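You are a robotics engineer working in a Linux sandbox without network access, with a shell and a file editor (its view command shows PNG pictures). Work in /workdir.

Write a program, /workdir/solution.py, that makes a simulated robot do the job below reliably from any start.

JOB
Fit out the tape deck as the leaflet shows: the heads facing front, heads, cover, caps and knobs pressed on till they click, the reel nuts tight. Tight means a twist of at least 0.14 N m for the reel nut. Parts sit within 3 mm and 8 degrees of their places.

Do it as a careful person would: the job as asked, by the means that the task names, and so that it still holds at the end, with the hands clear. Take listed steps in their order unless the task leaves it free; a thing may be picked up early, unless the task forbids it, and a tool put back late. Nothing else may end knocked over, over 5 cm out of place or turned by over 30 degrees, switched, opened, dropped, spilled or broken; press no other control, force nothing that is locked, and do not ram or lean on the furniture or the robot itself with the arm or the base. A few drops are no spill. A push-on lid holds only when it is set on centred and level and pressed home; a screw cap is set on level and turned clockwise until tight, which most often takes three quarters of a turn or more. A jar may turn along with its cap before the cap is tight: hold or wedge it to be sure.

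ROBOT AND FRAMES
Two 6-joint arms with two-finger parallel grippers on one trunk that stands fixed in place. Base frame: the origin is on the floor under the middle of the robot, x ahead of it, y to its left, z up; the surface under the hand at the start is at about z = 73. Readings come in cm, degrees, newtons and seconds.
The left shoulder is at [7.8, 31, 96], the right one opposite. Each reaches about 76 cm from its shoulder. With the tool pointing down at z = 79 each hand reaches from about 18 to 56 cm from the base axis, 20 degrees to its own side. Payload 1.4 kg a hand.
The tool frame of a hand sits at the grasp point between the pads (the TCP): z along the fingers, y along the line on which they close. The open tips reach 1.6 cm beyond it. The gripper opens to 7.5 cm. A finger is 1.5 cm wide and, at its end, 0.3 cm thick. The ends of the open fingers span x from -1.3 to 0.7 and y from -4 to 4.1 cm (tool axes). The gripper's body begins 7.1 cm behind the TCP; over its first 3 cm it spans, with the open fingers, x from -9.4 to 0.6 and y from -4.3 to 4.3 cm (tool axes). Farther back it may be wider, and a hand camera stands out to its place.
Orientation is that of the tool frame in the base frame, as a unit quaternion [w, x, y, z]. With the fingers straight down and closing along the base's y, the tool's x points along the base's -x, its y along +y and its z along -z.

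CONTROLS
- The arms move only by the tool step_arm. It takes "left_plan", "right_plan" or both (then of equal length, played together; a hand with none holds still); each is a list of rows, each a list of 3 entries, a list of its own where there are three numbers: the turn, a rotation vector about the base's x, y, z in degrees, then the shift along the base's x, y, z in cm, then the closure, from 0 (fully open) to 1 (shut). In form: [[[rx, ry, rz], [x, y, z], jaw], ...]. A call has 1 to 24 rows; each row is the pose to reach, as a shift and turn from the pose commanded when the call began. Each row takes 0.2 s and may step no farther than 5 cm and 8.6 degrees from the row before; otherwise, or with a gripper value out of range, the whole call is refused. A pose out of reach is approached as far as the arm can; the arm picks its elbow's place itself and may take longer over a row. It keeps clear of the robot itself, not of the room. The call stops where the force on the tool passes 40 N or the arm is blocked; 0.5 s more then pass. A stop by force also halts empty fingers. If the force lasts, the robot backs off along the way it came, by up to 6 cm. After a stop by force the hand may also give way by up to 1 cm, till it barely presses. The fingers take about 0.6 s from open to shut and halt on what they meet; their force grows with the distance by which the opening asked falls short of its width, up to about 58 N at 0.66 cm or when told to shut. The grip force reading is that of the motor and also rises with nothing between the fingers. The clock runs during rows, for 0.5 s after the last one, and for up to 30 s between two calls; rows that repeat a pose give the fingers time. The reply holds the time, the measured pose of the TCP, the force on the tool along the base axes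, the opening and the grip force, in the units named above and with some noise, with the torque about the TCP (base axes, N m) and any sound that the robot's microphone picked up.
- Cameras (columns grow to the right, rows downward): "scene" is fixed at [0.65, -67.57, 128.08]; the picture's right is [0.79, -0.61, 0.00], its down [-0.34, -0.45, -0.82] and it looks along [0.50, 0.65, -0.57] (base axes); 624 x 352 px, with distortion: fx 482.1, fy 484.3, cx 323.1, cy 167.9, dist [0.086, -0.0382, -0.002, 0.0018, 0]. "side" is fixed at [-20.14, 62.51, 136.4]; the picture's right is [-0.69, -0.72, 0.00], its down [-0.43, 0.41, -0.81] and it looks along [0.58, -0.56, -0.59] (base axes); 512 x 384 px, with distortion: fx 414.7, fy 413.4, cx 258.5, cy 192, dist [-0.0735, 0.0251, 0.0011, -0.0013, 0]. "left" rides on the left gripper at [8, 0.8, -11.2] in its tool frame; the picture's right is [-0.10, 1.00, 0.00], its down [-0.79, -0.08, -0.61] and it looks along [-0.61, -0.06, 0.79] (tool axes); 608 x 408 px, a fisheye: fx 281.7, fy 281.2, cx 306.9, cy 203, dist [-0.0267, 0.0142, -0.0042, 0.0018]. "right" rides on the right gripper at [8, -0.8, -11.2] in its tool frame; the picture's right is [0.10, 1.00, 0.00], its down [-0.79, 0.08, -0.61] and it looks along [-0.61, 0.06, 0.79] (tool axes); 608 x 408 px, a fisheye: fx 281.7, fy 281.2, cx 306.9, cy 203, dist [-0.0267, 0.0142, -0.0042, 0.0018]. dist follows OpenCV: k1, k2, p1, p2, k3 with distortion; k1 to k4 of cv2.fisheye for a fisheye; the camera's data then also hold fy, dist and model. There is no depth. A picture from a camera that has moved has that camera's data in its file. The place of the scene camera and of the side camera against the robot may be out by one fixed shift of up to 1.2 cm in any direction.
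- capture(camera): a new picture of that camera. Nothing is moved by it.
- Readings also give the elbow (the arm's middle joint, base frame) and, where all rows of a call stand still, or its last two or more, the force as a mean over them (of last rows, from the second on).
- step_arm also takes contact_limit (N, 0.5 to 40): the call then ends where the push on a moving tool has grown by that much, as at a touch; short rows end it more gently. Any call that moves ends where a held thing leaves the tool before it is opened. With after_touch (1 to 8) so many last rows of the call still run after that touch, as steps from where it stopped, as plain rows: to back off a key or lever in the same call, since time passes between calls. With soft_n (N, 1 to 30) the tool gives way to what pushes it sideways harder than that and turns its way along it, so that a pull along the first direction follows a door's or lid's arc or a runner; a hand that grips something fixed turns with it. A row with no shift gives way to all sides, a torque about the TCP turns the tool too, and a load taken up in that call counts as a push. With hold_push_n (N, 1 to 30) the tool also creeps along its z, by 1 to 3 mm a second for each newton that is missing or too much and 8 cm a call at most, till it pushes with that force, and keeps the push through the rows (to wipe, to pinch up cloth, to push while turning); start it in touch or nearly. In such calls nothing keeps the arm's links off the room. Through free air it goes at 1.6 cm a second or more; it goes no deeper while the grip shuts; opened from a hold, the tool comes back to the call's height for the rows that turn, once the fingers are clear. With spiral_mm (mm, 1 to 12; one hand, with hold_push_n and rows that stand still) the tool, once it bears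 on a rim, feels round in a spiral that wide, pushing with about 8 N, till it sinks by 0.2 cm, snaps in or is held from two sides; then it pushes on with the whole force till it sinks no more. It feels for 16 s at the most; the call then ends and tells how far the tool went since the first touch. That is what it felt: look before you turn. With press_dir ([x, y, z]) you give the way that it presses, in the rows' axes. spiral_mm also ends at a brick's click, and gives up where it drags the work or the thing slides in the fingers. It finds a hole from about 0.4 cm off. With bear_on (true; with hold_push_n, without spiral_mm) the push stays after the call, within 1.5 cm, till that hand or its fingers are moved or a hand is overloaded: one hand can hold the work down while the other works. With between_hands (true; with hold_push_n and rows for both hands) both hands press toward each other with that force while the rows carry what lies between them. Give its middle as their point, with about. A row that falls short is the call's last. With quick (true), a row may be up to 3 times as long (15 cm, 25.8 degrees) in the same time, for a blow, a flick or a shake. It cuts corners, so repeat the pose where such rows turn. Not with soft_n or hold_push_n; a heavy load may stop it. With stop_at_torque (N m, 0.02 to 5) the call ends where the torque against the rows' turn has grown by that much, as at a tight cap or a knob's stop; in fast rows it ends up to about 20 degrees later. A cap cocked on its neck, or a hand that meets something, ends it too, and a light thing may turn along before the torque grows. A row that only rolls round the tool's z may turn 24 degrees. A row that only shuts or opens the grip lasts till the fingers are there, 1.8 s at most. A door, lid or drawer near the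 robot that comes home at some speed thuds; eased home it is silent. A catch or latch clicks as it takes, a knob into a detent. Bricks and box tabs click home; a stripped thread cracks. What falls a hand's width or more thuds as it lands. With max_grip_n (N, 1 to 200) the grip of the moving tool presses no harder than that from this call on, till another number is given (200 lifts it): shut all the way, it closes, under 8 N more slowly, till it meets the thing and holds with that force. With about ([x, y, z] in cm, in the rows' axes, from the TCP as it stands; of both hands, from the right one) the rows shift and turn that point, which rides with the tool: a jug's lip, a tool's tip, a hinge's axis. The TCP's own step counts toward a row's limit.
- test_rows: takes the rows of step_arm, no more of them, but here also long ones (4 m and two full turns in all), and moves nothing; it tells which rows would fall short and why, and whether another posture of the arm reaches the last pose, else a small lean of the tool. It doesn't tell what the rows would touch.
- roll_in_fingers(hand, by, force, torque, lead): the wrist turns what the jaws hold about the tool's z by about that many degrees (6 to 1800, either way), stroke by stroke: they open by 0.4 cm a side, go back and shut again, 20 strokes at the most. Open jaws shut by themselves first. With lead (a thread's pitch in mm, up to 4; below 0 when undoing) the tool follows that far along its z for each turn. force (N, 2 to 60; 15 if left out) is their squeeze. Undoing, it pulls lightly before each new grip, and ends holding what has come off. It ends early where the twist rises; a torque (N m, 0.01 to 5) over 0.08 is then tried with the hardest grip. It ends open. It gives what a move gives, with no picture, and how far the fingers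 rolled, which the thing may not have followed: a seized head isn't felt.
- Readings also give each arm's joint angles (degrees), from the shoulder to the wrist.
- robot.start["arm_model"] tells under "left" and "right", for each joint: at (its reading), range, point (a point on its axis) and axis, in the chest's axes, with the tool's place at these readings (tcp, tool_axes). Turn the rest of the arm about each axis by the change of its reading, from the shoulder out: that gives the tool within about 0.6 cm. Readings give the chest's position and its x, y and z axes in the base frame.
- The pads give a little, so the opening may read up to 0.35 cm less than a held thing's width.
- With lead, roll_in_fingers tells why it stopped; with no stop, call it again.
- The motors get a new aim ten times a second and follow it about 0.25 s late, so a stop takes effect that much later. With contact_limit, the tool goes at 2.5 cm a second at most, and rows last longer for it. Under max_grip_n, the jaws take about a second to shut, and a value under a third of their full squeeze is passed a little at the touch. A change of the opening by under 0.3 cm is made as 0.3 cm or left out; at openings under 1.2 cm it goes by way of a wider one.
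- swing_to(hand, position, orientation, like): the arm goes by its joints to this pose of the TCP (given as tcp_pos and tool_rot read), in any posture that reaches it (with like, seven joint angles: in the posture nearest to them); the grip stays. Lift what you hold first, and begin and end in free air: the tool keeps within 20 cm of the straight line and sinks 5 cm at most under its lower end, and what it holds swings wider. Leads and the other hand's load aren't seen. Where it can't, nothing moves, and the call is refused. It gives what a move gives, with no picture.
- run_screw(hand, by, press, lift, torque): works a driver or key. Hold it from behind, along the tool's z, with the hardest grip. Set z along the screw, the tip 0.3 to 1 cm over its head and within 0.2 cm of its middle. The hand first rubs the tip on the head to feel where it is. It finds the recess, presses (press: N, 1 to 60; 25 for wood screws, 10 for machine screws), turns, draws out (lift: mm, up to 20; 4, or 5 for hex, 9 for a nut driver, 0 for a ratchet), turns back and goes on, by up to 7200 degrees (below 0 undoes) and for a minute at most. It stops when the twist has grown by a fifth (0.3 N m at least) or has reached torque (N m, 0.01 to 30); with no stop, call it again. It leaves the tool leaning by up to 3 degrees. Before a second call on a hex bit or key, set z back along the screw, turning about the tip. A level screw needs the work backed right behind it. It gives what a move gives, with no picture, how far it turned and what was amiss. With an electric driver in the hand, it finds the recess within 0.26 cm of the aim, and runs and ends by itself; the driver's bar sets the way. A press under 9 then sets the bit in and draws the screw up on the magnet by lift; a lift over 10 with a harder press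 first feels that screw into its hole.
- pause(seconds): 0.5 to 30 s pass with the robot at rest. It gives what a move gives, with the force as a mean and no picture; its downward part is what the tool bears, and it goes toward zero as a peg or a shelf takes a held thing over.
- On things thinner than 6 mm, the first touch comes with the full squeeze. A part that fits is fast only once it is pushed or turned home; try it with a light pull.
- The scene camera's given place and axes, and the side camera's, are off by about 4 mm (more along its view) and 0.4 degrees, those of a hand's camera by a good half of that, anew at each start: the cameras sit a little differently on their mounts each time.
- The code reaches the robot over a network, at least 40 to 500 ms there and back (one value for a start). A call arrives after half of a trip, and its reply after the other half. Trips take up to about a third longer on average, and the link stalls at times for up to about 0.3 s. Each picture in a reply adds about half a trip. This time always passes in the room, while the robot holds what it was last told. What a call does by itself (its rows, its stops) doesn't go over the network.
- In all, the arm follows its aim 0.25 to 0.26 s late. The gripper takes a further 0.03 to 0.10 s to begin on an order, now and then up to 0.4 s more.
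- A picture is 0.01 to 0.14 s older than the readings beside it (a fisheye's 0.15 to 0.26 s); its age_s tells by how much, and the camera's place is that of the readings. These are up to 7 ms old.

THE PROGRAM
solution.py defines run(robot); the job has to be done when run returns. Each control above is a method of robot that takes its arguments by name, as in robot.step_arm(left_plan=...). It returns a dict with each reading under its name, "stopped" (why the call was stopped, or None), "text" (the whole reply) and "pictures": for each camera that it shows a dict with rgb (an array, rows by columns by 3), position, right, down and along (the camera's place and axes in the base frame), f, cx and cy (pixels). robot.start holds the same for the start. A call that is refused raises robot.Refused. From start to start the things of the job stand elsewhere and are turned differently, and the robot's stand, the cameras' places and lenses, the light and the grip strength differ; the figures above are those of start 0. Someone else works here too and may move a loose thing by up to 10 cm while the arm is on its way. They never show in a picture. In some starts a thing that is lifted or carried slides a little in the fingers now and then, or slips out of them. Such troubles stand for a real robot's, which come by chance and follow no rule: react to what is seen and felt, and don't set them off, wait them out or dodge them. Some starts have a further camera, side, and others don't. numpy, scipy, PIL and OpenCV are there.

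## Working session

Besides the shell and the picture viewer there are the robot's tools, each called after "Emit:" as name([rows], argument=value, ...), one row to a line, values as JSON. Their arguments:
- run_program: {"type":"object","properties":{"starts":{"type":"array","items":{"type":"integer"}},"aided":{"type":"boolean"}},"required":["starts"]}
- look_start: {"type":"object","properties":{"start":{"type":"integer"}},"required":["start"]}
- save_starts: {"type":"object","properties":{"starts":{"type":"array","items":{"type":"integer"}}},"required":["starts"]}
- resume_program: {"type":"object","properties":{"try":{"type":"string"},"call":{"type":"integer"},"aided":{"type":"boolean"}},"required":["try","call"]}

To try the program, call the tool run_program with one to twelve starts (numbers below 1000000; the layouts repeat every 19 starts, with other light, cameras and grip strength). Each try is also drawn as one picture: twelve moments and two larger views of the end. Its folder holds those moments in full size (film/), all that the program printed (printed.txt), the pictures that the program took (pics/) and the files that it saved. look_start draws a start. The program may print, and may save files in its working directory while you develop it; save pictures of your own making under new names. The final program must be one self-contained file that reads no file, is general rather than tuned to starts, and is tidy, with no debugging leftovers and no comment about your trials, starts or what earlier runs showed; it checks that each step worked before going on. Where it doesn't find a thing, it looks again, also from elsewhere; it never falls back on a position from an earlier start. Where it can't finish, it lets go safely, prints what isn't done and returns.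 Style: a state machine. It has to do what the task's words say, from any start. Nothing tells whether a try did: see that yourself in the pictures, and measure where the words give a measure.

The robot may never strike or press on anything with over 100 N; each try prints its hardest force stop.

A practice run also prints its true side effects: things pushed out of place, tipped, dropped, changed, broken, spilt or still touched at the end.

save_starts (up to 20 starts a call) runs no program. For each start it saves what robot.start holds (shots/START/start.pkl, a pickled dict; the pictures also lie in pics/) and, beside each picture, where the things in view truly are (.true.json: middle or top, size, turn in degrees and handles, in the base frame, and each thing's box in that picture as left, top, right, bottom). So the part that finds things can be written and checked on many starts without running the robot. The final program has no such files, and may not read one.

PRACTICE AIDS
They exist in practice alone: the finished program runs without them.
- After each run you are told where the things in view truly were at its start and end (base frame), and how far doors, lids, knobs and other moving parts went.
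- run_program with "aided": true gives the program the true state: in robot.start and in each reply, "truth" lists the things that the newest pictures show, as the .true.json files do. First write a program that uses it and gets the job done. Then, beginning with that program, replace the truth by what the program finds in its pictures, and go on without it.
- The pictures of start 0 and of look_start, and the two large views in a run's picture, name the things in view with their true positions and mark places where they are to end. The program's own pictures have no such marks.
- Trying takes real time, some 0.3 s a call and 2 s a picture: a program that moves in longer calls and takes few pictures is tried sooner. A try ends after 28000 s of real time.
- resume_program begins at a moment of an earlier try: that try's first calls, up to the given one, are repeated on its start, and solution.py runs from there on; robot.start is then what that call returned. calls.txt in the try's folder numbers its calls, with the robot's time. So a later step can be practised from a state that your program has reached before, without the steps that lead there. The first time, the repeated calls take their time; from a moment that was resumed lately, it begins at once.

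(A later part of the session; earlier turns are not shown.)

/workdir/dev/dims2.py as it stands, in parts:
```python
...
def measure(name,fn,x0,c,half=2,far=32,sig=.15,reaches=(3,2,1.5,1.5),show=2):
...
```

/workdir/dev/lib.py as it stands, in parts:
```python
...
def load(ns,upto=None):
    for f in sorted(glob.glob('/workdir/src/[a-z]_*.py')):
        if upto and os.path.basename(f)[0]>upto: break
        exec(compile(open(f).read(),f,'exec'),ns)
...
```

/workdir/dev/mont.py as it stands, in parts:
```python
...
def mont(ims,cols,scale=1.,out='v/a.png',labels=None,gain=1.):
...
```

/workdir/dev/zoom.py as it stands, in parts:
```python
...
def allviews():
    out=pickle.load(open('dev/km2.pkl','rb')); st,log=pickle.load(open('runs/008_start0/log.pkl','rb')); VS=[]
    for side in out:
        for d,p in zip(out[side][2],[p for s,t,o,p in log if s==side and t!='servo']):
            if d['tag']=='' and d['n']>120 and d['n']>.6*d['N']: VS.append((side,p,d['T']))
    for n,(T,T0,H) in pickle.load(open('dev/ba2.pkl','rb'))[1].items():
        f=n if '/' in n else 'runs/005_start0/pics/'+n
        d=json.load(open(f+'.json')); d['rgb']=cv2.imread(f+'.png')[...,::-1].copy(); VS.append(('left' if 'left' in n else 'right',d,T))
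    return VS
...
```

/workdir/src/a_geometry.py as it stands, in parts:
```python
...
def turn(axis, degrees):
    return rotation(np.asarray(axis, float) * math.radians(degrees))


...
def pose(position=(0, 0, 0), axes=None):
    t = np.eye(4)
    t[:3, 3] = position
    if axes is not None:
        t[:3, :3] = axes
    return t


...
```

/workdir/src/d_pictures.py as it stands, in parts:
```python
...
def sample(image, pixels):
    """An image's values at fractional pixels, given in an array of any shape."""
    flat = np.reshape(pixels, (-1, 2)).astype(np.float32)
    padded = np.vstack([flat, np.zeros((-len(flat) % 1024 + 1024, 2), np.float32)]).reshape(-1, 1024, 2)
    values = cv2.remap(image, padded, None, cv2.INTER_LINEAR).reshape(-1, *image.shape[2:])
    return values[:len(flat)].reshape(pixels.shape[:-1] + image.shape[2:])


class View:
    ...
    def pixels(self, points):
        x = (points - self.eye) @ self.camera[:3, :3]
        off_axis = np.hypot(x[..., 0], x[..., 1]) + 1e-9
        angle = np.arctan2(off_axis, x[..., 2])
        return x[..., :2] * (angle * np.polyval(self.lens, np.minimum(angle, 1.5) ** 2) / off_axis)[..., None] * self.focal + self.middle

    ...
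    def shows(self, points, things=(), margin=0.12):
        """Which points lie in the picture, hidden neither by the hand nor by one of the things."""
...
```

View /workdir/v/a.png

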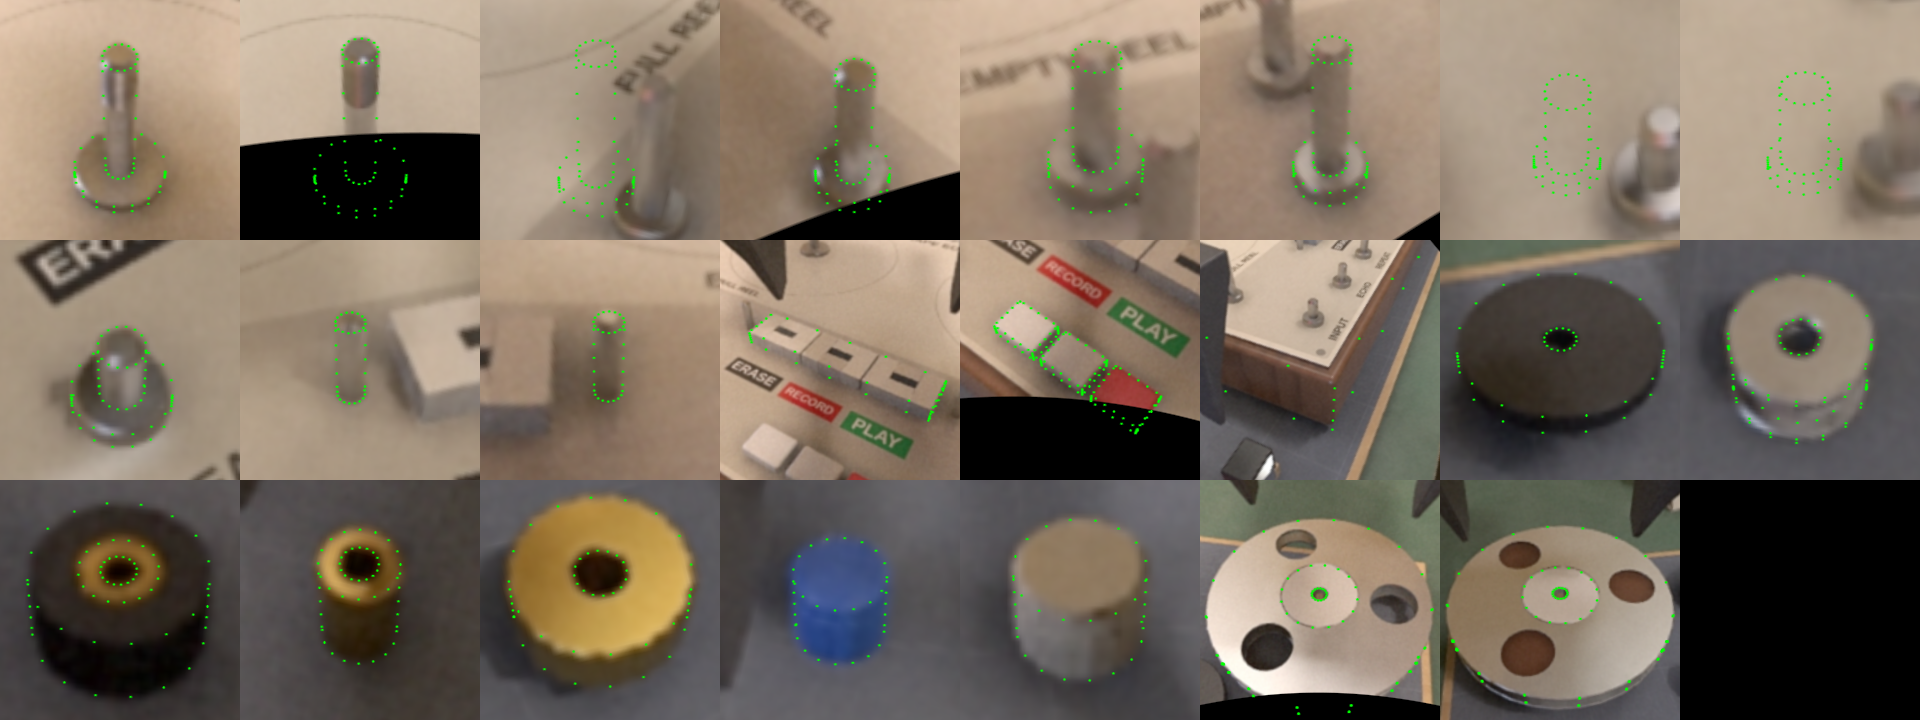

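```bash
cd /workdir; cat > dev/dims3.py <<'E'
from dims2 import *
print(pickle.load(open('dev/ba2.pkl','rb'))[0])
post=lambda x:dict(d=[(x[2],0,x[3],x[0],x[1]),(x[4],x[3],x[5],x[0],x[1])])
for n,x in dict(k1=[-14,-10.2,.65,.35,.3,1.4],k2=[-9.5,-10.2,.65,.35,.3,1.4]).items(): measure(n,post,x,[x[0],x[1],x[5]/2],1.5,reaches=(5,3,2,1.5,1.5),show=2)
# top-down orthos of the head row and the cover
def orth(c,half,z,k=3,px=480):
    c=np.array([*c,z]); V=[v for v in VS if v.shows(c[None],[deck])[0]]; V.sort(key=lambda v:np.linalg.norm(v.eye-c)); out=[]
    for v in V[:k]:
        g=np.linspace(-half,half,px); im=sample(v.colour,v.pixels(c+g[None,:,None]*EX-g[:,None,None]*EY))[...,::-1]
        im=np.ascontiguousarray(((im/255.)**.7*255).astype('uint8'))
        for a in range(int(c[0]-half),int(c[0]+half)+1):
            u=int((a-c[0]+half)/2/half*(px-1))
            if 0<=u<px: im[::6,u]=(0,255,255); cv2.putText(im,str(a),(u,px-4),0,.3,(0,255,255))
        for a in range(int(c[1]-half),int(c[1]+half)+1):
            u=int((c[1]+half-a)/2/half*(px-1))
            if 0<=u<px: im[u,::6]=(0,255,255); cv2.putText(im,str(a),(0,u),0,.3,(0,255,255))
        out.append(im)
    return out
mont(orth((-25,-10),5,-5+1,2)+orth((-25,-10),5,-5+2.8,1)+orth((-34,-10),3,-5+2.9,1)+orth((40,-7),8,-5+3.2,4)+ims,4)
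E
python dev/dims3.py
```

```text
{'px': 17.0, 'py': np.float64(12.484804925249941), 'cx': np.float64(8.503422372576637), 'cy': np.float64(5.00150202311493), 'cr': np.float64(6.580541177853605), 'band': np.float64(-2.995006886852581), 'ly': np.float64(-7.895885872676438), 'lx': np.float64(3.3965875681215283), 'lw': np.float64(1.5123845818400732), 'lh': np.float64(0.5161803081183421), 'sx': np.float64(3.395195186862563), 'sy': np.float64(-5.197932599085726), 'sz': np.float64(0.7934912095368934), 'sw': np.float64(0.6293797934122486), 'sh': np.float64(0.22728072804752786), 'mx': np.float64(42.38096823549299), 'my': np.float64(14.852901367354653), 'mz': np.float64(-4.958497064998529), 'mox': np.float64(-0.011312460645596227), 'moy': np.float64(-0.01818380794434211), 'g': np.float64(4.9276037556440135), 'scx': 16.14508670520231, 'scy': 11.664161849710982, 'ox': np.float64(42.917481509194324), 'oy': np.float64(15.428529626955594), 'gx': np.float64(0.003593995748772916), 'gy': np.float64(0.019606013239389812), 'h': np.float64(4.812126520695082)}
k1 [-13.995 -10.18    0.65    0.366   0.294   1.398] sd max 0.012 med 0.41 n 1359
k2 [ -9.494 -10.189   0.637   0.368   0.294   1.401] sd max 0.012 med 0.36 n 1336
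```

View /workdir/v/a.png

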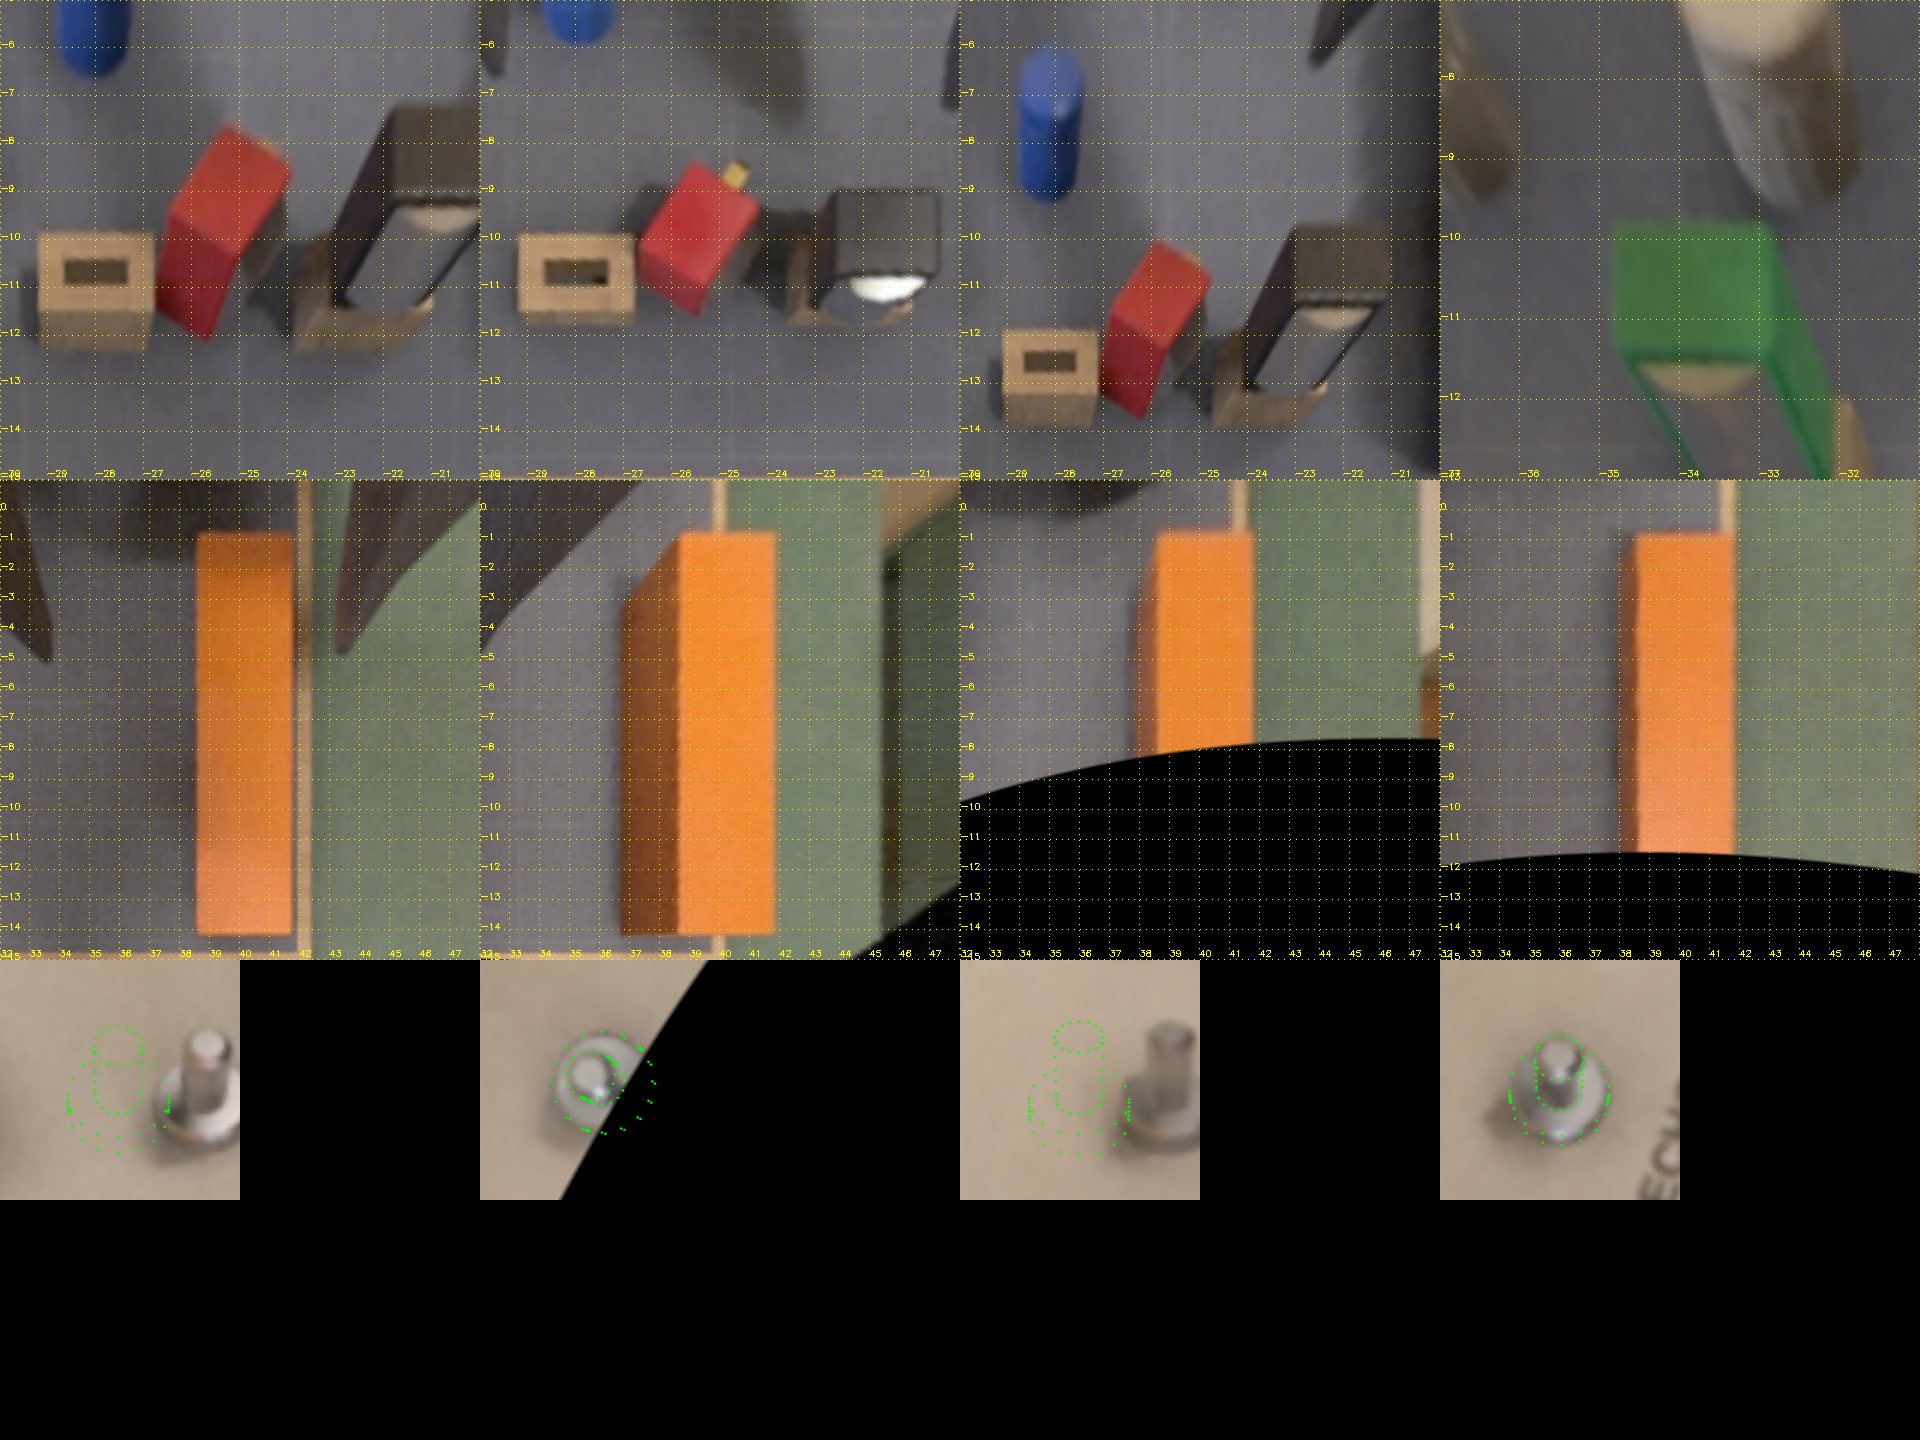

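```bash
cd /workdir; cat > dev/dims4.py <<'E'
from dims2 import *
measure('holder',lambda x:dict(b=[(x[0]-x[2],x[0]+x[2],x[1]-x[3],x[1]+x[3],-5,-5+x[4])]),[-28,-10.7,1.2,.8,1],[-28,-10.7,-4.5],show=2)
for X in (-22.2,-33.8):
    measure('head',lambda x:dict(b=[(x[0]-x[2],x[0]+x[2],x[1]-x[3],x[1]+x[3],-4,-5+x[4])],d=[(x[5],-4+x[8],-5+x[6],x[0],x[1]+x[7])]),[X,-10.7,1,.8,2.9,.9,2.8,-.3,.1],[X,-10.7,-3.2],show=3)
def lying(x):
    R=turn(EZ,x[2])@turn(EY,90)
    return dict(at=pose((x[0],x[1],-5+x[3]),R),b=[(-x[3],x[3],-x[4],x[4],0,x[5]),(-x[6],x[6],-x[7],x[7],-x[8],0)])
measure('lying',lying,[-25.3,-9.5,-122,1,.8,1.9,.6,.2,.7],[-25.7,-10.2,-4],sig=np.array([.3,.3,5]+[.1]*6),reaches=(6,4,3,2,1.5,1.5),show=4)
measure('cover',lambda x:dict(b=[(x[0]-x[2],x[0]+x[2],x[1]-x[3],x[1]+x[3],-5,-5+x[4])]),[40.2,-7.5,1.6,6.7,3.2],[40.2,-7.5,-3.4],8,show=4)
mont(ims,8)
d=cv2.imread('shots/7/pics/000_scene.png')[240:340,370:500]; e=cv2.imread('shots/17/pics/000_scene.png')[270:340,270:400]
mont([d,e],2,6,'v/b.png')
E
python dev/dims4.py
```

```text
holder [-28.    -10.688   1.198   0.798   1.015] sd max 0.011 med 0.24 n 831
head [-22.189 -10.693   0.955   0.779   2.973   0.933   2.817  -0.258   0.134] sd max 0.052 med 0.37 n 1048
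head [-33.813 -10.702   0.977   0.778   2.956   0.927   2.807  -0.251   0.133] sd max 0.058 med 0.27 n 1056
lying [ -24.978   -9.299 -122.827    0.991    0.776    1.93     0.606    0.205    0.623] sd max 0.284 med 0.32 n 1338
cover [40.178 -7.492  1.582  6.667  3.279] sd max 0.015 med 0.16 n 796
```

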